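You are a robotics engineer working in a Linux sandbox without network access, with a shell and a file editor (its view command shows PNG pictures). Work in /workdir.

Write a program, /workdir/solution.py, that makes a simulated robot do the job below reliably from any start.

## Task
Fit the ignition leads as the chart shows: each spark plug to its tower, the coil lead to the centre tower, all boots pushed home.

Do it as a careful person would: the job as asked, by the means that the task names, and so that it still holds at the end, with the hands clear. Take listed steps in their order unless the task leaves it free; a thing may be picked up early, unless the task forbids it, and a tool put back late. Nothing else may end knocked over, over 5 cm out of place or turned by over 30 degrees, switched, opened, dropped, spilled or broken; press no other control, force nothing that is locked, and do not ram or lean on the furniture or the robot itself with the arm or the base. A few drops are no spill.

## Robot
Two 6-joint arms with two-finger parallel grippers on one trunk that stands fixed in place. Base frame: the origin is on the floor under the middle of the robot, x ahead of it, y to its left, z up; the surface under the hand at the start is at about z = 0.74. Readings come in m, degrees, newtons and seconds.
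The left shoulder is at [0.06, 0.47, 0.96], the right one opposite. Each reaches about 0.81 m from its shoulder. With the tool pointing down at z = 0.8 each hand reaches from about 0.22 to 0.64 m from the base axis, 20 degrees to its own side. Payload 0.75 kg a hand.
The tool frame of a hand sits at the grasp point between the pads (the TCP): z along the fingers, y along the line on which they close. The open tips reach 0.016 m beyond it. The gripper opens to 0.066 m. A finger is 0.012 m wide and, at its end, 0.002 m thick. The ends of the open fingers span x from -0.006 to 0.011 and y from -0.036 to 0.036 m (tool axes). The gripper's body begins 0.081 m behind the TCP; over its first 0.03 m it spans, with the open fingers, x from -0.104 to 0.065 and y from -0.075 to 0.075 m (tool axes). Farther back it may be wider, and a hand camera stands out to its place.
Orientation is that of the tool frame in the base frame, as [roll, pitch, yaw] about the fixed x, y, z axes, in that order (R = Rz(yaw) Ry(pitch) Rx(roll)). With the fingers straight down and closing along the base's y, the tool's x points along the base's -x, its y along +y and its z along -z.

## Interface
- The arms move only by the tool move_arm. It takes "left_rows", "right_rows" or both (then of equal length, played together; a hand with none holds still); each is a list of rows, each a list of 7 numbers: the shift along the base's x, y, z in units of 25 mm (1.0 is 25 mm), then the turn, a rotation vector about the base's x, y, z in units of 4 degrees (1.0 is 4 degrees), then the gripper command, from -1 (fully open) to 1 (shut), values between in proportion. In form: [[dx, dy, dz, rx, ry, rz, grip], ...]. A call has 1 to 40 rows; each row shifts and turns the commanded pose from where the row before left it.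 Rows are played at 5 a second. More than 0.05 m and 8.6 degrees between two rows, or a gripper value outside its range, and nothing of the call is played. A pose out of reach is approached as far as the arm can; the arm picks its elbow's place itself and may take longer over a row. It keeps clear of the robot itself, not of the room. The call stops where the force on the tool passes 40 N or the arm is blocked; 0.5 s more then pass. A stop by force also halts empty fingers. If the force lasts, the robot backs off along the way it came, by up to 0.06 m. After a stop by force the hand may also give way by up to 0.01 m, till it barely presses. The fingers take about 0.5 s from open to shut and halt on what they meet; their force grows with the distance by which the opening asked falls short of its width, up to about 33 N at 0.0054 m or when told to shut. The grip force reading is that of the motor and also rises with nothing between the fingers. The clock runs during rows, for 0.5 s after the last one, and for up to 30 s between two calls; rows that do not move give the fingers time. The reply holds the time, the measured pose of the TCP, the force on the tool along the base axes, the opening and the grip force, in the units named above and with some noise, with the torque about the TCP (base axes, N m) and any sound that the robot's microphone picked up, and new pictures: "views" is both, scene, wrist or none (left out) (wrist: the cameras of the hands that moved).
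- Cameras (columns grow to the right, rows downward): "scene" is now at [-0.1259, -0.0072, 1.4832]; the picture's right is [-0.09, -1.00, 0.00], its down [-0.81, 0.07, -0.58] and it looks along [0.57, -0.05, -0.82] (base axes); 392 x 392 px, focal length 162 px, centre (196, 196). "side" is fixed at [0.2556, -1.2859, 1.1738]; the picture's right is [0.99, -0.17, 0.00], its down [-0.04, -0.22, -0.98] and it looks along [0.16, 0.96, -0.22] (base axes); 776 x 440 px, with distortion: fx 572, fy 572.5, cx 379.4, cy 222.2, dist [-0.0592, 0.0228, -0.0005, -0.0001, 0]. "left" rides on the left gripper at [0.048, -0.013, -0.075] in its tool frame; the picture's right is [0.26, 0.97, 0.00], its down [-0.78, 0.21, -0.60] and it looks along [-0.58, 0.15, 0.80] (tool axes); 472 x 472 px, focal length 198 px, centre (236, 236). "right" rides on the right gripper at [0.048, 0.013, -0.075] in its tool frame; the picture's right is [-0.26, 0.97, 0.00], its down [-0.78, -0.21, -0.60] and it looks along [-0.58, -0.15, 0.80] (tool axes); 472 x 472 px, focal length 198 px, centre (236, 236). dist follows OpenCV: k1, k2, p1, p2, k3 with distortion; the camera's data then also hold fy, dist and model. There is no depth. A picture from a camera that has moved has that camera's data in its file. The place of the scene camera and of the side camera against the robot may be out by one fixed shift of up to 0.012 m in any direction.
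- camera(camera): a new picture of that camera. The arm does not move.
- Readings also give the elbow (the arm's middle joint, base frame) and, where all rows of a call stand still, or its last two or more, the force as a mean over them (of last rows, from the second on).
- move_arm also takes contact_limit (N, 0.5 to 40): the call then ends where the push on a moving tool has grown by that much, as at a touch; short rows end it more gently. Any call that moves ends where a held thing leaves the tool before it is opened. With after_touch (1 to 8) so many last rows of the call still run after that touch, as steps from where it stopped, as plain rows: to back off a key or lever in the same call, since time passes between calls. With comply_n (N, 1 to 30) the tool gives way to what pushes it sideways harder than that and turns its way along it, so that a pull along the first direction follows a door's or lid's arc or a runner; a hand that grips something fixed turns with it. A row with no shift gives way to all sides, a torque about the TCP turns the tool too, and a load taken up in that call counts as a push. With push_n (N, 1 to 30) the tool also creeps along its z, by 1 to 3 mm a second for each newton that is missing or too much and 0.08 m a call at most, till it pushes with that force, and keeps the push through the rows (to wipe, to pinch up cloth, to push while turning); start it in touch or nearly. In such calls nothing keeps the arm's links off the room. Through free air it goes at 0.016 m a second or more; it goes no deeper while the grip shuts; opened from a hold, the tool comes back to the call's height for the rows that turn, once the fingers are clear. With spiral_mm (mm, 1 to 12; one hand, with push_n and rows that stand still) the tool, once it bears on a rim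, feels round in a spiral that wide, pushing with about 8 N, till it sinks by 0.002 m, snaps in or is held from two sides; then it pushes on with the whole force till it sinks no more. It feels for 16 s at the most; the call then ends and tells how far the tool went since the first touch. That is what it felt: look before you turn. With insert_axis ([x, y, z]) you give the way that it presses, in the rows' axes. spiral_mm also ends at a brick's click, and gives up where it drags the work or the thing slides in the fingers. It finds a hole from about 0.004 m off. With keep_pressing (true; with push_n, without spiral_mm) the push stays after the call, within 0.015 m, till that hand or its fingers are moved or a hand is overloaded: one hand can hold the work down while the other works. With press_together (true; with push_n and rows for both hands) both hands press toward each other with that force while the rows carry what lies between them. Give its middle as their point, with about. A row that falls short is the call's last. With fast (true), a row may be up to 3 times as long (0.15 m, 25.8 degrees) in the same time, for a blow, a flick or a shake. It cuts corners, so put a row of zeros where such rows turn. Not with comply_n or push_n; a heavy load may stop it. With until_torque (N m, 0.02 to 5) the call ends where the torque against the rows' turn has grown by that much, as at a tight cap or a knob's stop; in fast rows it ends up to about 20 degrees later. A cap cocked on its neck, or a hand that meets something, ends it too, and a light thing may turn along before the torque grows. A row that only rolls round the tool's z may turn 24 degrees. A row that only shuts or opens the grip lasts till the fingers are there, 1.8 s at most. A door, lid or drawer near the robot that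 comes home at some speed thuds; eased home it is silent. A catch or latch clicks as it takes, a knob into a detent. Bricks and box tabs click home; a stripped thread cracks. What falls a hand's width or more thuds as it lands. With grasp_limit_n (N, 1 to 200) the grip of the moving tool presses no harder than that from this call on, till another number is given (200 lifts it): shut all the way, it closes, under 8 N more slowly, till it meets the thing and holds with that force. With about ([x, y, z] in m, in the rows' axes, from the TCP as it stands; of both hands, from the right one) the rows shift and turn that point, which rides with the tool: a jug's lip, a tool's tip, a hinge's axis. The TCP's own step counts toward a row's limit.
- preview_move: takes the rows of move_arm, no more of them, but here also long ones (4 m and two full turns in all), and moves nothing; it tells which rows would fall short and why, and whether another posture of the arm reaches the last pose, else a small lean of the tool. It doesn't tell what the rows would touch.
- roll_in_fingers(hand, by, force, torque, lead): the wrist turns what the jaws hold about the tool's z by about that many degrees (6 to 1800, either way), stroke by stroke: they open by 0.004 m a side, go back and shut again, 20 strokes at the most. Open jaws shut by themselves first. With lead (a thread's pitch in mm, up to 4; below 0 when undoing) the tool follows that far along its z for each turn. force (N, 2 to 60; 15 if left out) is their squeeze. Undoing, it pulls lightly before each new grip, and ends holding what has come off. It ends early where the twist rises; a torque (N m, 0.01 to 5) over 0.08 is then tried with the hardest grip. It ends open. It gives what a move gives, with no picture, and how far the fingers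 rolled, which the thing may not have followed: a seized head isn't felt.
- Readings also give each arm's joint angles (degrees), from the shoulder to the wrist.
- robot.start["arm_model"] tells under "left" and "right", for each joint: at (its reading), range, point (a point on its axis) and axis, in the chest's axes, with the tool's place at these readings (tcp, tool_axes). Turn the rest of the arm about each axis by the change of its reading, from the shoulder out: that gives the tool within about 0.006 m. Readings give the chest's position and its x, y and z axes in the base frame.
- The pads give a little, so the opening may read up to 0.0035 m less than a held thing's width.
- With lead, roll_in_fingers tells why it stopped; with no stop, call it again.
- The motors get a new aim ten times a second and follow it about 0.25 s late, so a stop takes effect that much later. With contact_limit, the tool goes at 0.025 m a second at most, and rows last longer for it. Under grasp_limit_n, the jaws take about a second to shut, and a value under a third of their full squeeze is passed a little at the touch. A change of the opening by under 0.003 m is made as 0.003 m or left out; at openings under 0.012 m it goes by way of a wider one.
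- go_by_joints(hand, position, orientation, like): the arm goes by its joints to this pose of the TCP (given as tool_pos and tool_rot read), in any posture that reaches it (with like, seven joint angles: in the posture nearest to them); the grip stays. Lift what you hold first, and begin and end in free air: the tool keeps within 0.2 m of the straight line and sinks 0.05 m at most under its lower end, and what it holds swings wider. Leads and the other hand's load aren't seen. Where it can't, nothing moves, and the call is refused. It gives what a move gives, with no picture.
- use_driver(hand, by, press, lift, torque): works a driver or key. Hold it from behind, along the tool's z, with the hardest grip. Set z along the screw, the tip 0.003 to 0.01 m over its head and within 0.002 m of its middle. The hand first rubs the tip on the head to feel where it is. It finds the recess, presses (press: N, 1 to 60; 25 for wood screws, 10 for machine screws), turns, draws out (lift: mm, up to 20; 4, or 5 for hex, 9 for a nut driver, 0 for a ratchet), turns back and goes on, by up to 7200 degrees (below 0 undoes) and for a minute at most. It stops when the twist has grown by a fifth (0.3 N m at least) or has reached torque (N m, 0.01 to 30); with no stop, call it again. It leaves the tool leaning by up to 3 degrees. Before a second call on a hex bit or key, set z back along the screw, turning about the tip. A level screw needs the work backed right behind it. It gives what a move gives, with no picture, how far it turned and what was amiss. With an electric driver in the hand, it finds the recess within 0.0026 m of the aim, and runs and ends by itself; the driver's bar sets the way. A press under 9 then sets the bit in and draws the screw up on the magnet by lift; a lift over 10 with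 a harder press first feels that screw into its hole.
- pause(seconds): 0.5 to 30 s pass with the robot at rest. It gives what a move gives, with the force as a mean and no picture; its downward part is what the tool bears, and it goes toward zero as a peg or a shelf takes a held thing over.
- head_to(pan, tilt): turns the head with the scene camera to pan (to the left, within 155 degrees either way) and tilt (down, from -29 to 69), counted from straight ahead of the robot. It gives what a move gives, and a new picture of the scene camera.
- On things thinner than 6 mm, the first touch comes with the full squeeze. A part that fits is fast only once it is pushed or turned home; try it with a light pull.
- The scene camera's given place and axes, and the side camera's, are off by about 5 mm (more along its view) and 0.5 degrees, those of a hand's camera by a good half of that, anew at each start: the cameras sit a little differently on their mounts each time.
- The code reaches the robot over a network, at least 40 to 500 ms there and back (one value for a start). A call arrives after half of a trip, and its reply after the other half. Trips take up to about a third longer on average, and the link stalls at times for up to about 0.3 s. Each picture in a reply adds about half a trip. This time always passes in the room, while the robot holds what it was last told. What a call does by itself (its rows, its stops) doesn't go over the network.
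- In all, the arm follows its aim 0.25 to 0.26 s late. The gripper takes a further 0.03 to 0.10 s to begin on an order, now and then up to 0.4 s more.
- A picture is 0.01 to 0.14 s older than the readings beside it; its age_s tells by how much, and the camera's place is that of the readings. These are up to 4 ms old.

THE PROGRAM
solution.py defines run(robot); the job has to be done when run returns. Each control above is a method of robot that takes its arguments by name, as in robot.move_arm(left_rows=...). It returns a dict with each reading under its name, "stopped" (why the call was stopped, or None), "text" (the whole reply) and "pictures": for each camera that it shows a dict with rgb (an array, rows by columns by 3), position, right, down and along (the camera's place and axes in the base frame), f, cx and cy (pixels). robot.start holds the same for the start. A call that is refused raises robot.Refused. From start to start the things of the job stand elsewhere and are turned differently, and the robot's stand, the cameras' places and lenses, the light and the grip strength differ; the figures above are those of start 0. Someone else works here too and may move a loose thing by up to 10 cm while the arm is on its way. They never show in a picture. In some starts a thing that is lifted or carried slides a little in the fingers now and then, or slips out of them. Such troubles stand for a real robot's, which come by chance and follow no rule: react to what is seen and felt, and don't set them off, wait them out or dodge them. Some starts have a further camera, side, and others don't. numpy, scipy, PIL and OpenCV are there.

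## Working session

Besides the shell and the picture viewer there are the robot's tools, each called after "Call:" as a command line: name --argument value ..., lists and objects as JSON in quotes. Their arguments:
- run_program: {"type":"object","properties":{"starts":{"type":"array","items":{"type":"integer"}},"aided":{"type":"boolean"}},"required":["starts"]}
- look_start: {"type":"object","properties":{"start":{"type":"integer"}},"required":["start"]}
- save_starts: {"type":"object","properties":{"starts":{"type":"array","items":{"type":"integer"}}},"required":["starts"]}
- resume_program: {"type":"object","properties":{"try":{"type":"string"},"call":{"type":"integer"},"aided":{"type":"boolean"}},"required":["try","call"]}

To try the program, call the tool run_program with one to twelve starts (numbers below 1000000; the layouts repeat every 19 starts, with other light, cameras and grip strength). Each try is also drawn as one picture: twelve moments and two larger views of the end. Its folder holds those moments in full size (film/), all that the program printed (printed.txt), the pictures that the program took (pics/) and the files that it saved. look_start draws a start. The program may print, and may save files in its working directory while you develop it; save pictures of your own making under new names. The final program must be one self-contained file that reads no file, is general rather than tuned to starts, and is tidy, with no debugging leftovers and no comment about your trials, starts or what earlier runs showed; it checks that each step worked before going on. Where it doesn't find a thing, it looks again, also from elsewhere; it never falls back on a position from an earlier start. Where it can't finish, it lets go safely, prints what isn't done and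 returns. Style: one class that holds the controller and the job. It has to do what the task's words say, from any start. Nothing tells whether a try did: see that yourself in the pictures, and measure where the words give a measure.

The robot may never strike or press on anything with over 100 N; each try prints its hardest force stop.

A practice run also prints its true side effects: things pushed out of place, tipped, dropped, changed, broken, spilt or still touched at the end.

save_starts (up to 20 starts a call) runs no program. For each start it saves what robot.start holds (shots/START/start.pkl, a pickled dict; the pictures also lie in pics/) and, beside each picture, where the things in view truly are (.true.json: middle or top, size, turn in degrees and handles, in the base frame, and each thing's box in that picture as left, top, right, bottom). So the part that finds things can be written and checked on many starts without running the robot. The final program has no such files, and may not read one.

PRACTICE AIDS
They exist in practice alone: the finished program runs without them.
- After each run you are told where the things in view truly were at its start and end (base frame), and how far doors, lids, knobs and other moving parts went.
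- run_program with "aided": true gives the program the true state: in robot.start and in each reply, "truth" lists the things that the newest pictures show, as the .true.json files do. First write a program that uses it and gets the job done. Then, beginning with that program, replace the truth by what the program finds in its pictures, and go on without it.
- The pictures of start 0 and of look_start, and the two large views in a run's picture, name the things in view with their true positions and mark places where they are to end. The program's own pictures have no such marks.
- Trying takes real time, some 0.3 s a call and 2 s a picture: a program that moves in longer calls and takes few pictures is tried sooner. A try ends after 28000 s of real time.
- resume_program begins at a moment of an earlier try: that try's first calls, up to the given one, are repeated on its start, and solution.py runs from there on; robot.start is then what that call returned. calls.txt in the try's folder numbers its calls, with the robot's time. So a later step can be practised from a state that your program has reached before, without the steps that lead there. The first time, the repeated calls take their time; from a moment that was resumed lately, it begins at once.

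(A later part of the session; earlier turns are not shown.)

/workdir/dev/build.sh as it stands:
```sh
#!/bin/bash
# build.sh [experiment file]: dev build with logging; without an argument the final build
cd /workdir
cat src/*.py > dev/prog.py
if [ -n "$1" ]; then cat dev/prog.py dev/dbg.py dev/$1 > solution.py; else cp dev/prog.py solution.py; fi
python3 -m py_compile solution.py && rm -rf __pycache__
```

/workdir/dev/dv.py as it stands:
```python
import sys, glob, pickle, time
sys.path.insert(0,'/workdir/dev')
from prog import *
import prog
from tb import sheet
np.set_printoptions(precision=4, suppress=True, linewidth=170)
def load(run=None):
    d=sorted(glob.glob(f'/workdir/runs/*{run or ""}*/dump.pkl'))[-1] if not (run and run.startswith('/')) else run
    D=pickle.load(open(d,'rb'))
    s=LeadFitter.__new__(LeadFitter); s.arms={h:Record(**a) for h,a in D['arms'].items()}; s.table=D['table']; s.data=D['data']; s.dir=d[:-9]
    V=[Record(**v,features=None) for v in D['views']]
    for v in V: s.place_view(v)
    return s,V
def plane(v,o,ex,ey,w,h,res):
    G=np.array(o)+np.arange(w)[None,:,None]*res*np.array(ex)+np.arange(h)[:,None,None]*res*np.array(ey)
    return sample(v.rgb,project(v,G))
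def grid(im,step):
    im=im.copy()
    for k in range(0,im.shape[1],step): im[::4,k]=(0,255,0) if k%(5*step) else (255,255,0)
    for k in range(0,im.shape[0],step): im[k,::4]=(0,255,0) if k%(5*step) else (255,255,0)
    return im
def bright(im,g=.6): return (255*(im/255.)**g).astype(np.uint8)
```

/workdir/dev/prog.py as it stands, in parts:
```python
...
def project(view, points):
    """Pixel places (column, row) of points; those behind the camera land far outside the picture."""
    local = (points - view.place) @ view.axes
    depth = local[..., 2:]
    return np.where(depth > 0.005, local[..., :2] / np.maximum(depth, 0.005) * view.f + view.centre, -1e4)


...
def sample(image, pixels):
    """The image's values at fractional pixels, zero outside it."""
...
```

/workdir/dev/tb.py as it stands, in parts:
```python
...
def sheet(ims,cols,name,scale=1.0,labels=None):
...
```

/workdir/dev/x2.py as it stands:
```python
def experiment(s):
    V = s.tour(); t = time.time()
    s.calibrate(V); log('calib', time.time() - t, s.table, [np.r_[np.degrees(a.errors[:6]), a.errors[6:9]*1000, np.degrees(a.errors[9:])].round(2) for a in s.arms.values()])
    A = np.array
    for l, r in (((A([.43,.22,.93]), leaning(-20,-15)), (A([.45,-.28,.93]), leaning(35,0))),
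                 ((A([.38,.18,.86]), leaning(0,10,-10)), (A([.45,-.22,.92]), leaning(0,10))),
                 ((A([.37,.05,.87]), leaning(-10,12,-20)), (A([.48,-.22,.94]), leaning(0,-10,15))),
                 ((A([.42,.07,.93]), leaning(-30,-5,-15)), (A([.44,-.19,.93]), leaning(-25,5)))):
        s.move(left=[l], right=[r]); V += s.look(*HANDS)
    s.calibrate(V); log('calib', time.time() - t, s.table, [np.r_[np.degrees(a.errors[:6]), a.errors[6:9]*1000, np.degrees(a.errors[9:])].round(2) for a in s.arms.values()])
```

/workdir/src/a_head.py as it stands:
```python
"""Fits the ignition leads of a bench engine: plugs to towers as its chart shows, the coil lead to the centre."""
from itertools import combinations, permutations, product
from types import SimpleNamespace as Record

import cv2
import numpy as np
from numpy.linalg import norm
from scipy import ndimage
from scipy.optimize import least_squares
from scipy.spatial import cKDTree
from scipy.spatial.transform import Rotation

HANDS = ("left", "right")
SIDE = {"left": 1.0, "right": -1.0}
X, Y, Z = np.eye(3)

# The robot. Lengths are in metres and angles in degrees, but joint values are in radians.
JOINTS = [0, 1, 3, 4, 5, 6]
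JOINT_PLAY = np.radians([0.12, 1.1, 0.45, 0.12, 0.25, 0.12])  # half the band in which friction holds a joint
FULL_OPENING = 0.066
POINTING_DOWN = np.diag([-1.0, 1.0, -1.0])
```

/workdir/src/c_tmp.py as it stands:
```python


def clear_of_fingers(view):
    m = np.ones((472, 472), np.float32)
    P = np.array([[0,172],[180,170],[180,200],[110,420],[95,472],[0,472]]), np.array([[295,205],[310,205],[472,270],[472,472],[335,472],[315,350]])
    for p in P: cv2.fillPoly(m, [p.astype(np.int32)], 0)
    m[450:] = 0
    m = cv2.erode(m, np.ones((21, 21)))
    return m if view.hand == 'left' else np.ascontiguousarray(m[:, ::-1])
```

View /workdir/v/a.png

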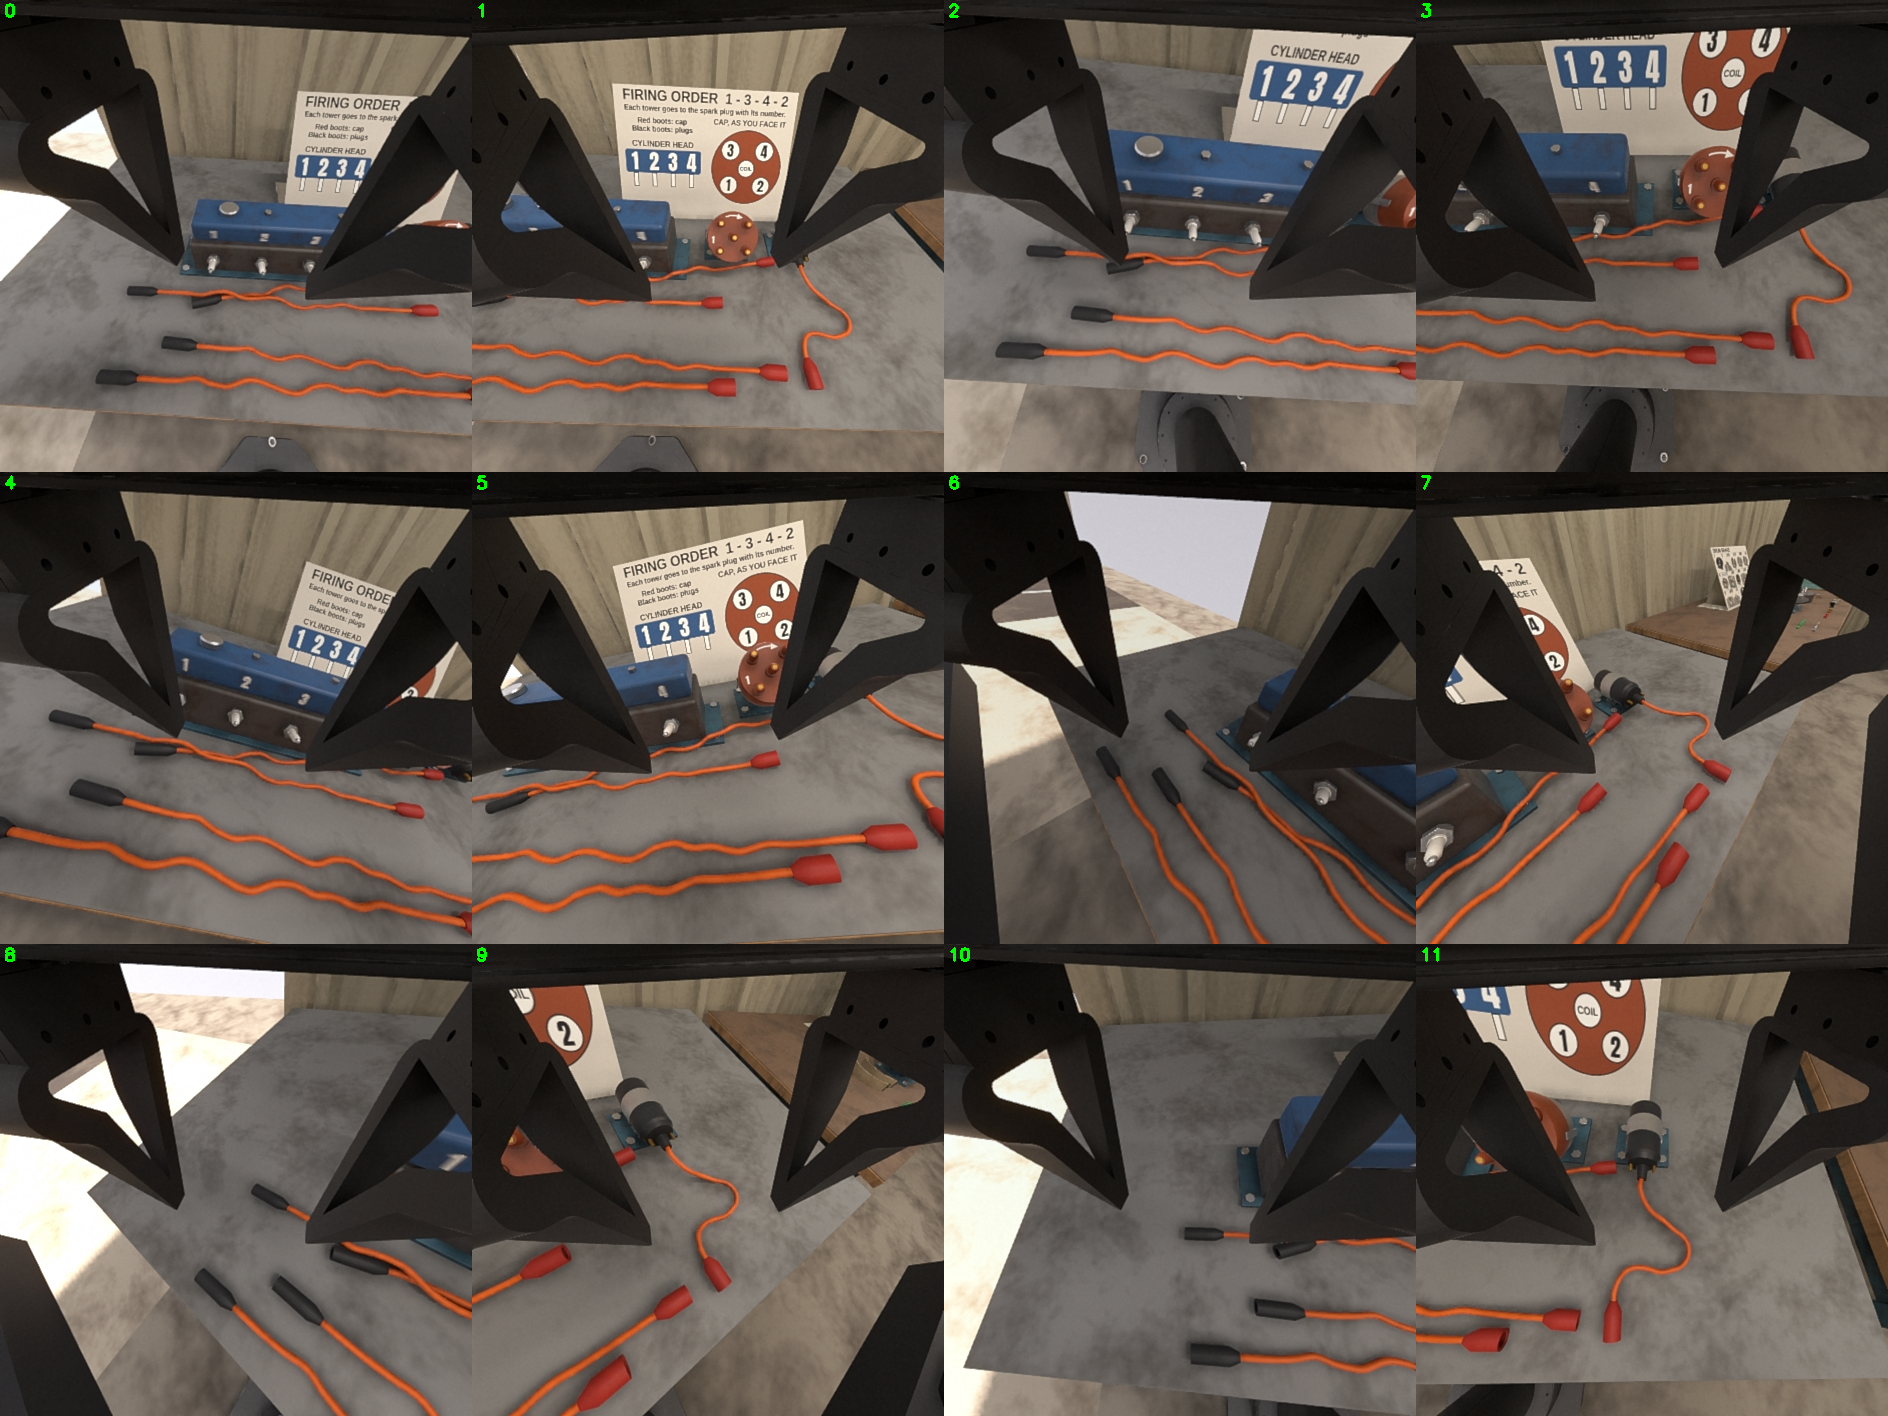

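View /workdir/v/b.png

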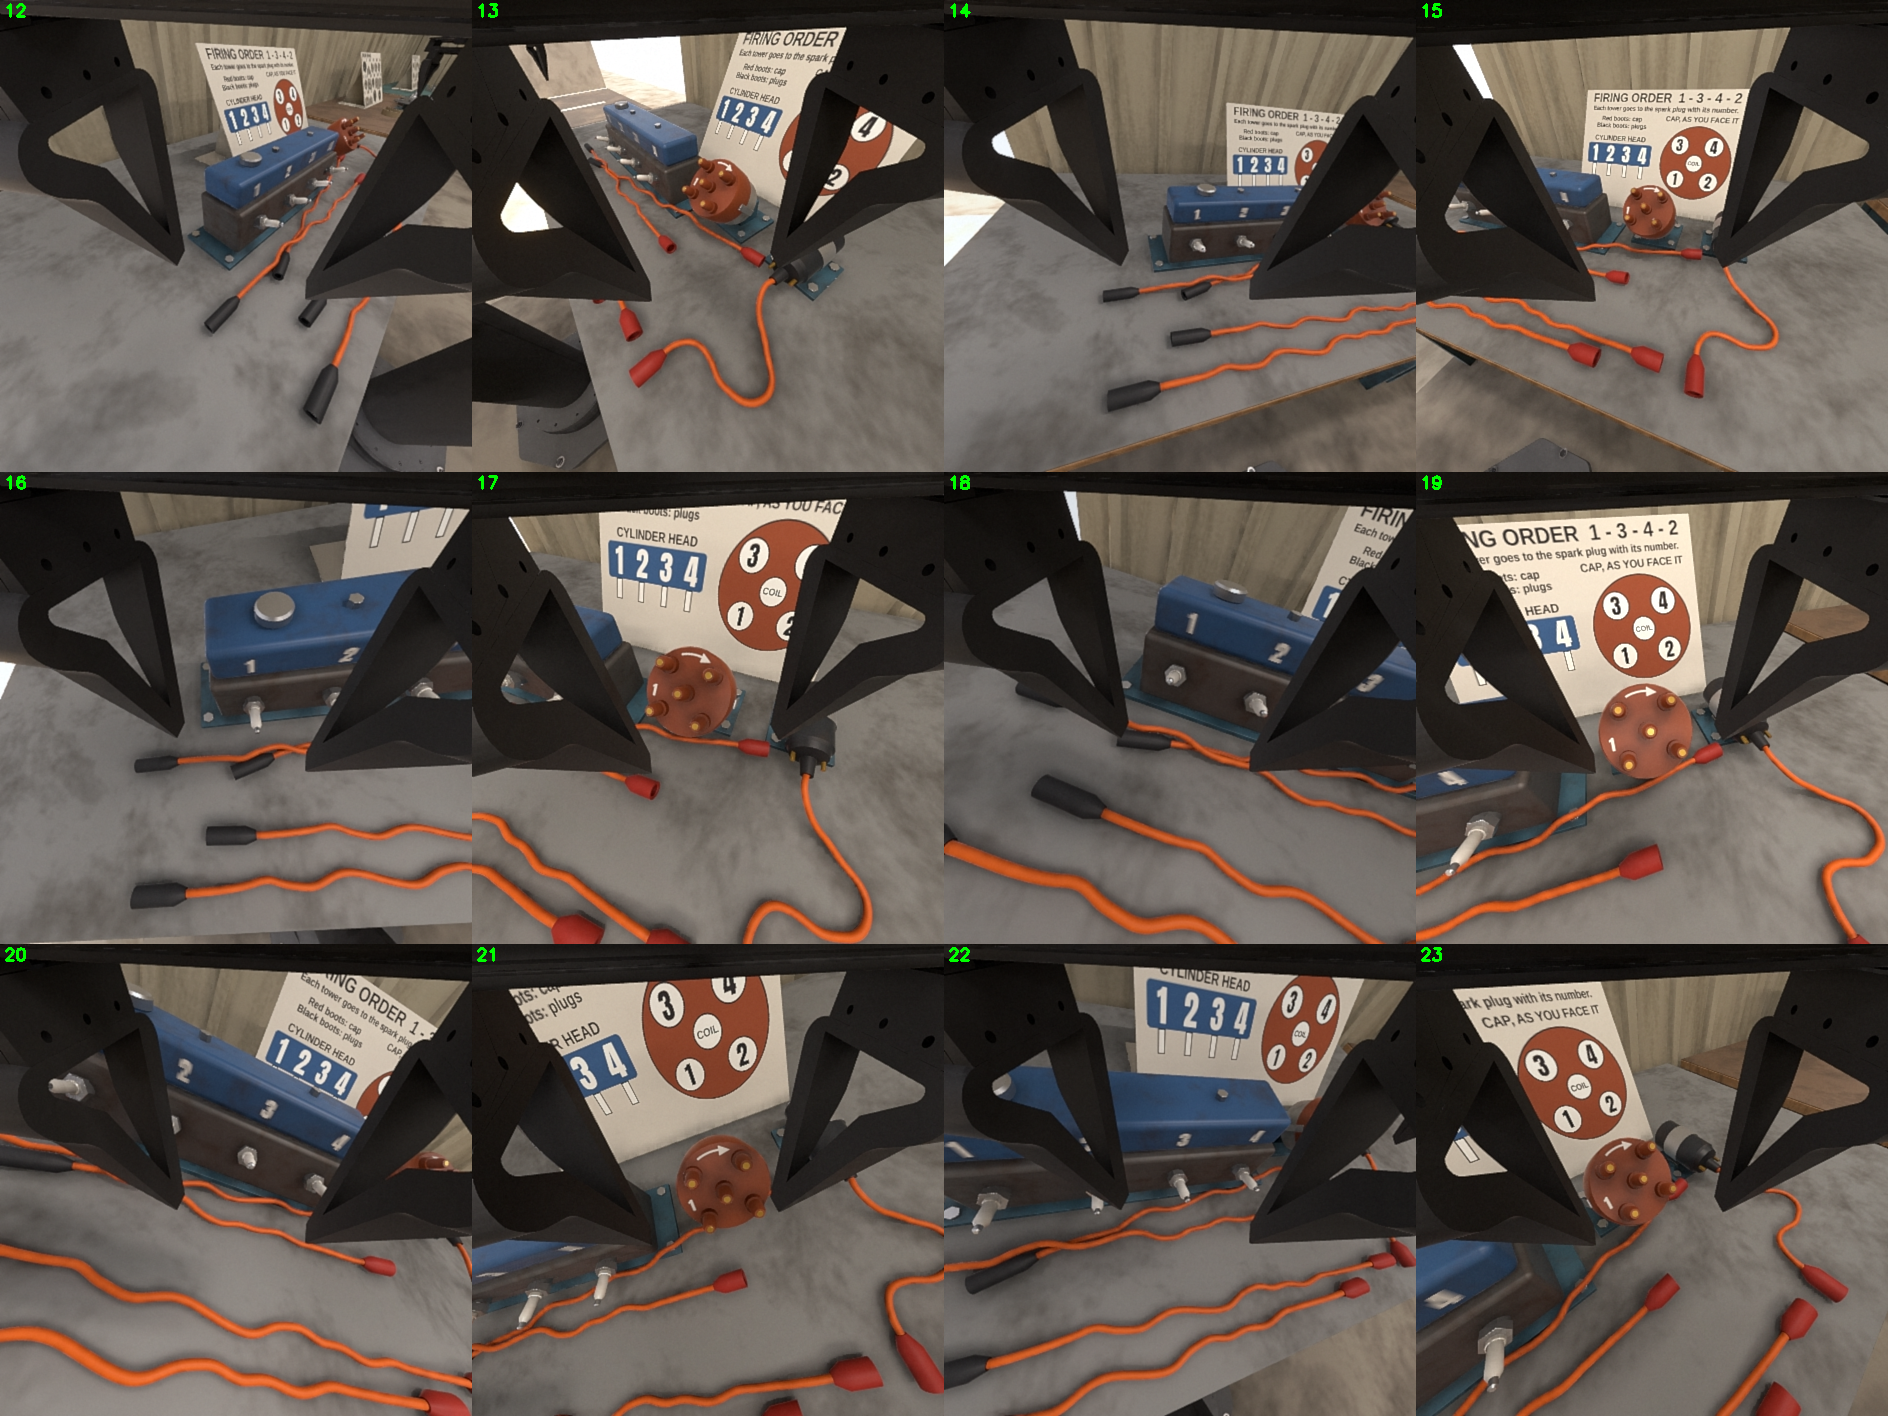

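```bash
cd /workdir && rm -f dev/V*.pkl dev/K_*.pkl dev/r[0-9]*.py dev/e[0-9].py && cat > dev/t.py <<'E'
from dv import *
s,V=load('006_start4')
# (z, x0, x1, inner, outer)
F=[(17,-2,8,0,2),(-5,-10,13,0,10),(-40,-24,21,3,24),(-55,-28,24,6,27),(-80,-22,18,6,27)]
ims=[]
for v in [V[0],V[1]]+V[16:22]:
    im=bright(v.rgb).copy()
    for sg in (1,-1):
        for z,x0,x1,a,b in F:
            P=np.array([[x,sg*(y+v.opening*500),z] for x,y in ((x0,a),(x1,a),(x1,b),(x0,b))])/1000
            uv=project(v,v.tool[0]+P@v.tool[1].T)
            if uv.min()>-5000: cv2.polylines(im,[np.int32(uv*16)],True,(0,255,0),1,cv2.LINE_AA,4)
    ims.append(im)
sheet(ims,4,'a',1,[f'{v.hand} {v.opening}' for v in [V[0],V[1]]+V[16:22]])
E
cd dev && python3 t.py
```

```text
(no output)
```

View /workdir/v/a.png

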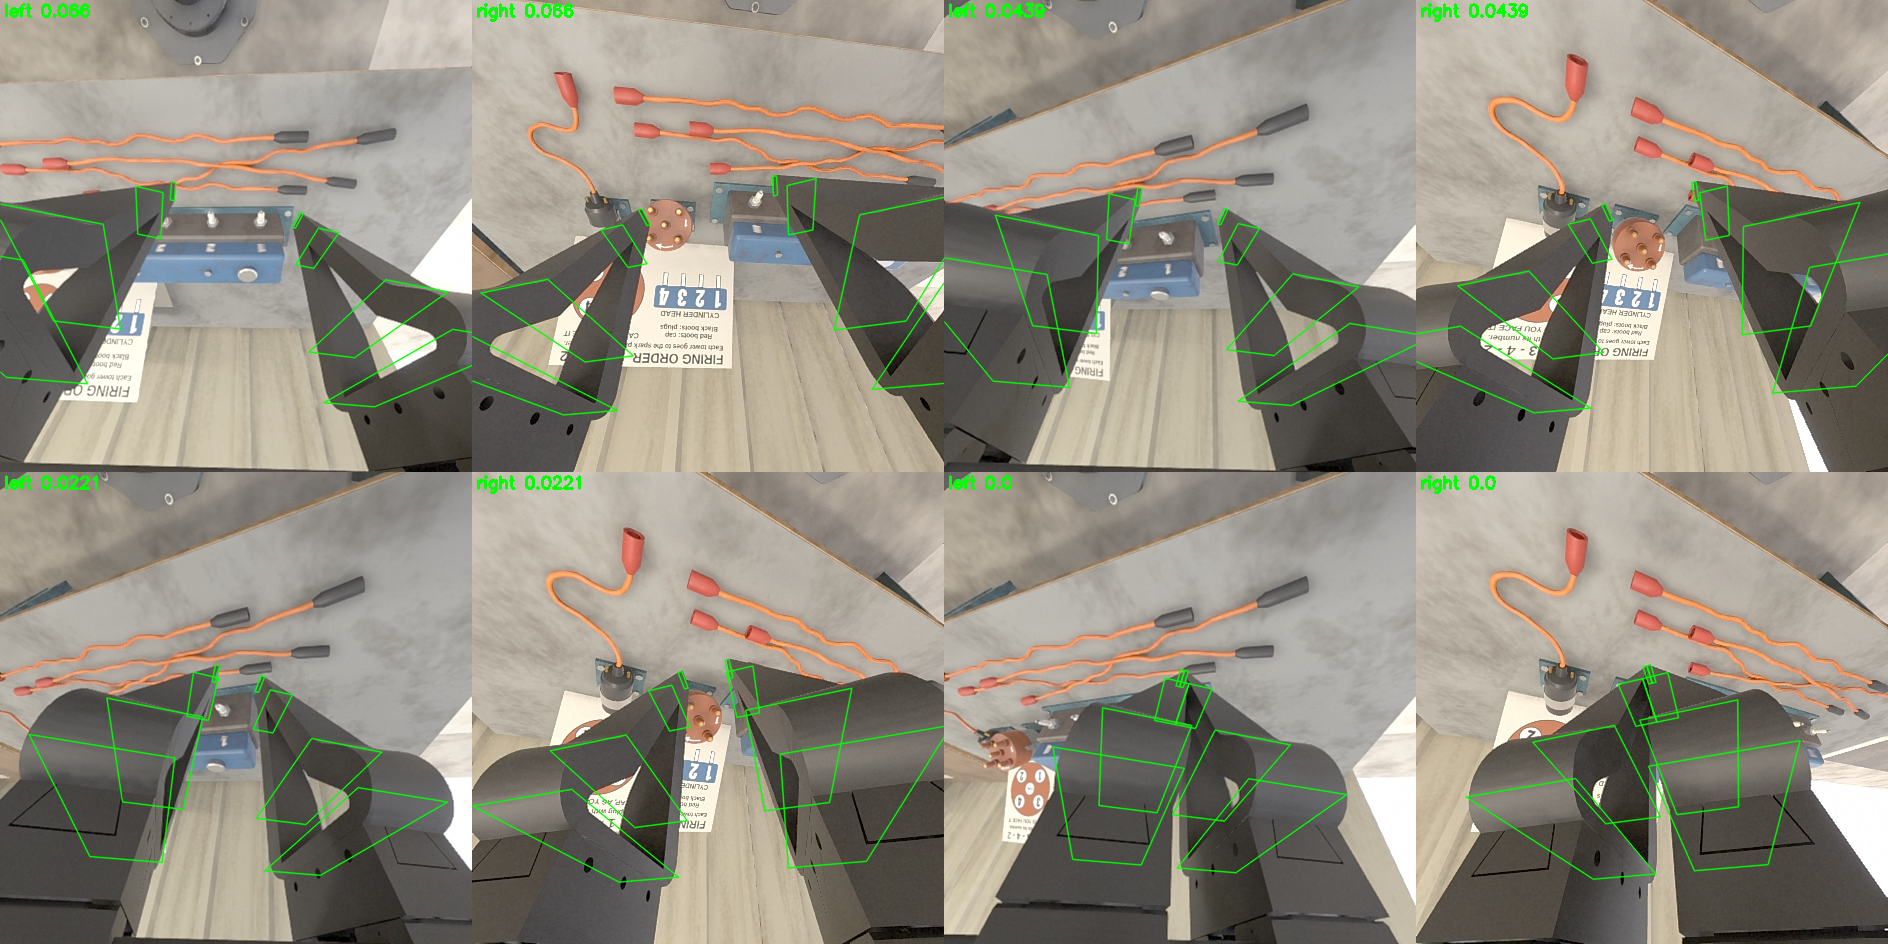

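```bash
cd /workdir && rm src/c_tmp.py && cat >> src/a_head.py <<'E'
# Sections of a finger, as (z, least x, greatest x, inner y, outer y), with y counted from its pad.
FINGER = np.array([(17, -3, 8, 0, 2), (-5, -11, 13, 0, 10), (-40, -25, 21, 1, 25), (-55, -30, 25, 3, 38),
                   (-78, -30, 19, 3, 42)]) / 1000
E
cat > src/c_pictures.py <<'E'


def clear_of_fingers(view):
    """One where the picture shows the room, zero where it shows the gripper."""
    free = np.ones(view.rgb.shape[:2], np.float32)
    corners = np.array([(x, y + view.opening / 2, z) for z, *sides in FINGER for x, y in product(sides[:2], sides[2:])])
    for side in (1, -1):
        local = (view.tool[0] + corners * [1, side, 1] @ view.tool[1].T - view.place) @ view.axes
        pixels = local[:, :2] / np.maximum(local[:, 2:], 0.002) * view.f + view.centre
        cv2.fillConvexPoly(free, cv2.convexHull(np.int32(pixels)), 0)
    free[int(0.94 * len(free)):] = 0
    return cv2.erode(free, np.ones((7, 7)))
E
dev/build.sh x2.py && cat > dev/t.py <<'E'
from dv import *
ims=[];lab=[]
for st in (2,3,5,7,11,13,14,16):
    s,V=load(f'007_start{st}')
    for h in HANDS:
        W=[]
        for v in V:
            if v.hand!=h: continue
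            G=np.stack(np.meshgrid(np.arange(.29,.46,.01),np.arange(-.45,.45,.01),[s.table]),-1).reshape(-1,3)
            uv=project(v,G); ok=sample(v.free,uv)>.99
            W.append(np.median(sample(v.rgb,uv)[ok],0))
        print(st,h,np.median(W,0),np.std(W,0).round(0))
    for k in (16,19,21): 
        im=V[k].rgb.copy(); im[V[k].free<.5,1]+=40; ims.append(im[::-1,::-1]); lab.append(st)
sheet(ims,6,'a',.68,lab)
E
cd dev && python3 t.py
```

```text
2 left [169.  145.5 130. ] [8. 7. 7.]
2 right [175.5 161.5 147.5] [13. 11. 11.]
3 left [120.  107.5 103.5] [12. 11. 10.]
3 right [125.5 114.5 106.5] [7. 7. 7.]
5 left [110.  97.  96.] [10.  9.  9.]
5 right [118.5 111.  108.5] [6. 6. 6.]
7 left [222.   187.75 161.5 ] [8. 8. 8.]
7 right [187.5 164.  146.5] [11. 11. 10.]
11 left [168.5  138.25 120.75] [9. 8. 7.]
11 right [168.5 145.5 128.5] [6. 6. 6.]
13 left [119.5 106.   97. ] [9. 8. 7.]
13 right [139.5 115.   99.5] [5. 5. 4.]
14 left [151.5 134.5 120. ] [6. 7. 7.]
14 right [141.5 124.  110.5] [10. 10. 10.]
16 left [117.    99.5   87.75] [13. 10.  9.]
16 right [114.   99.   86.5] [5. 4. 4.]
```

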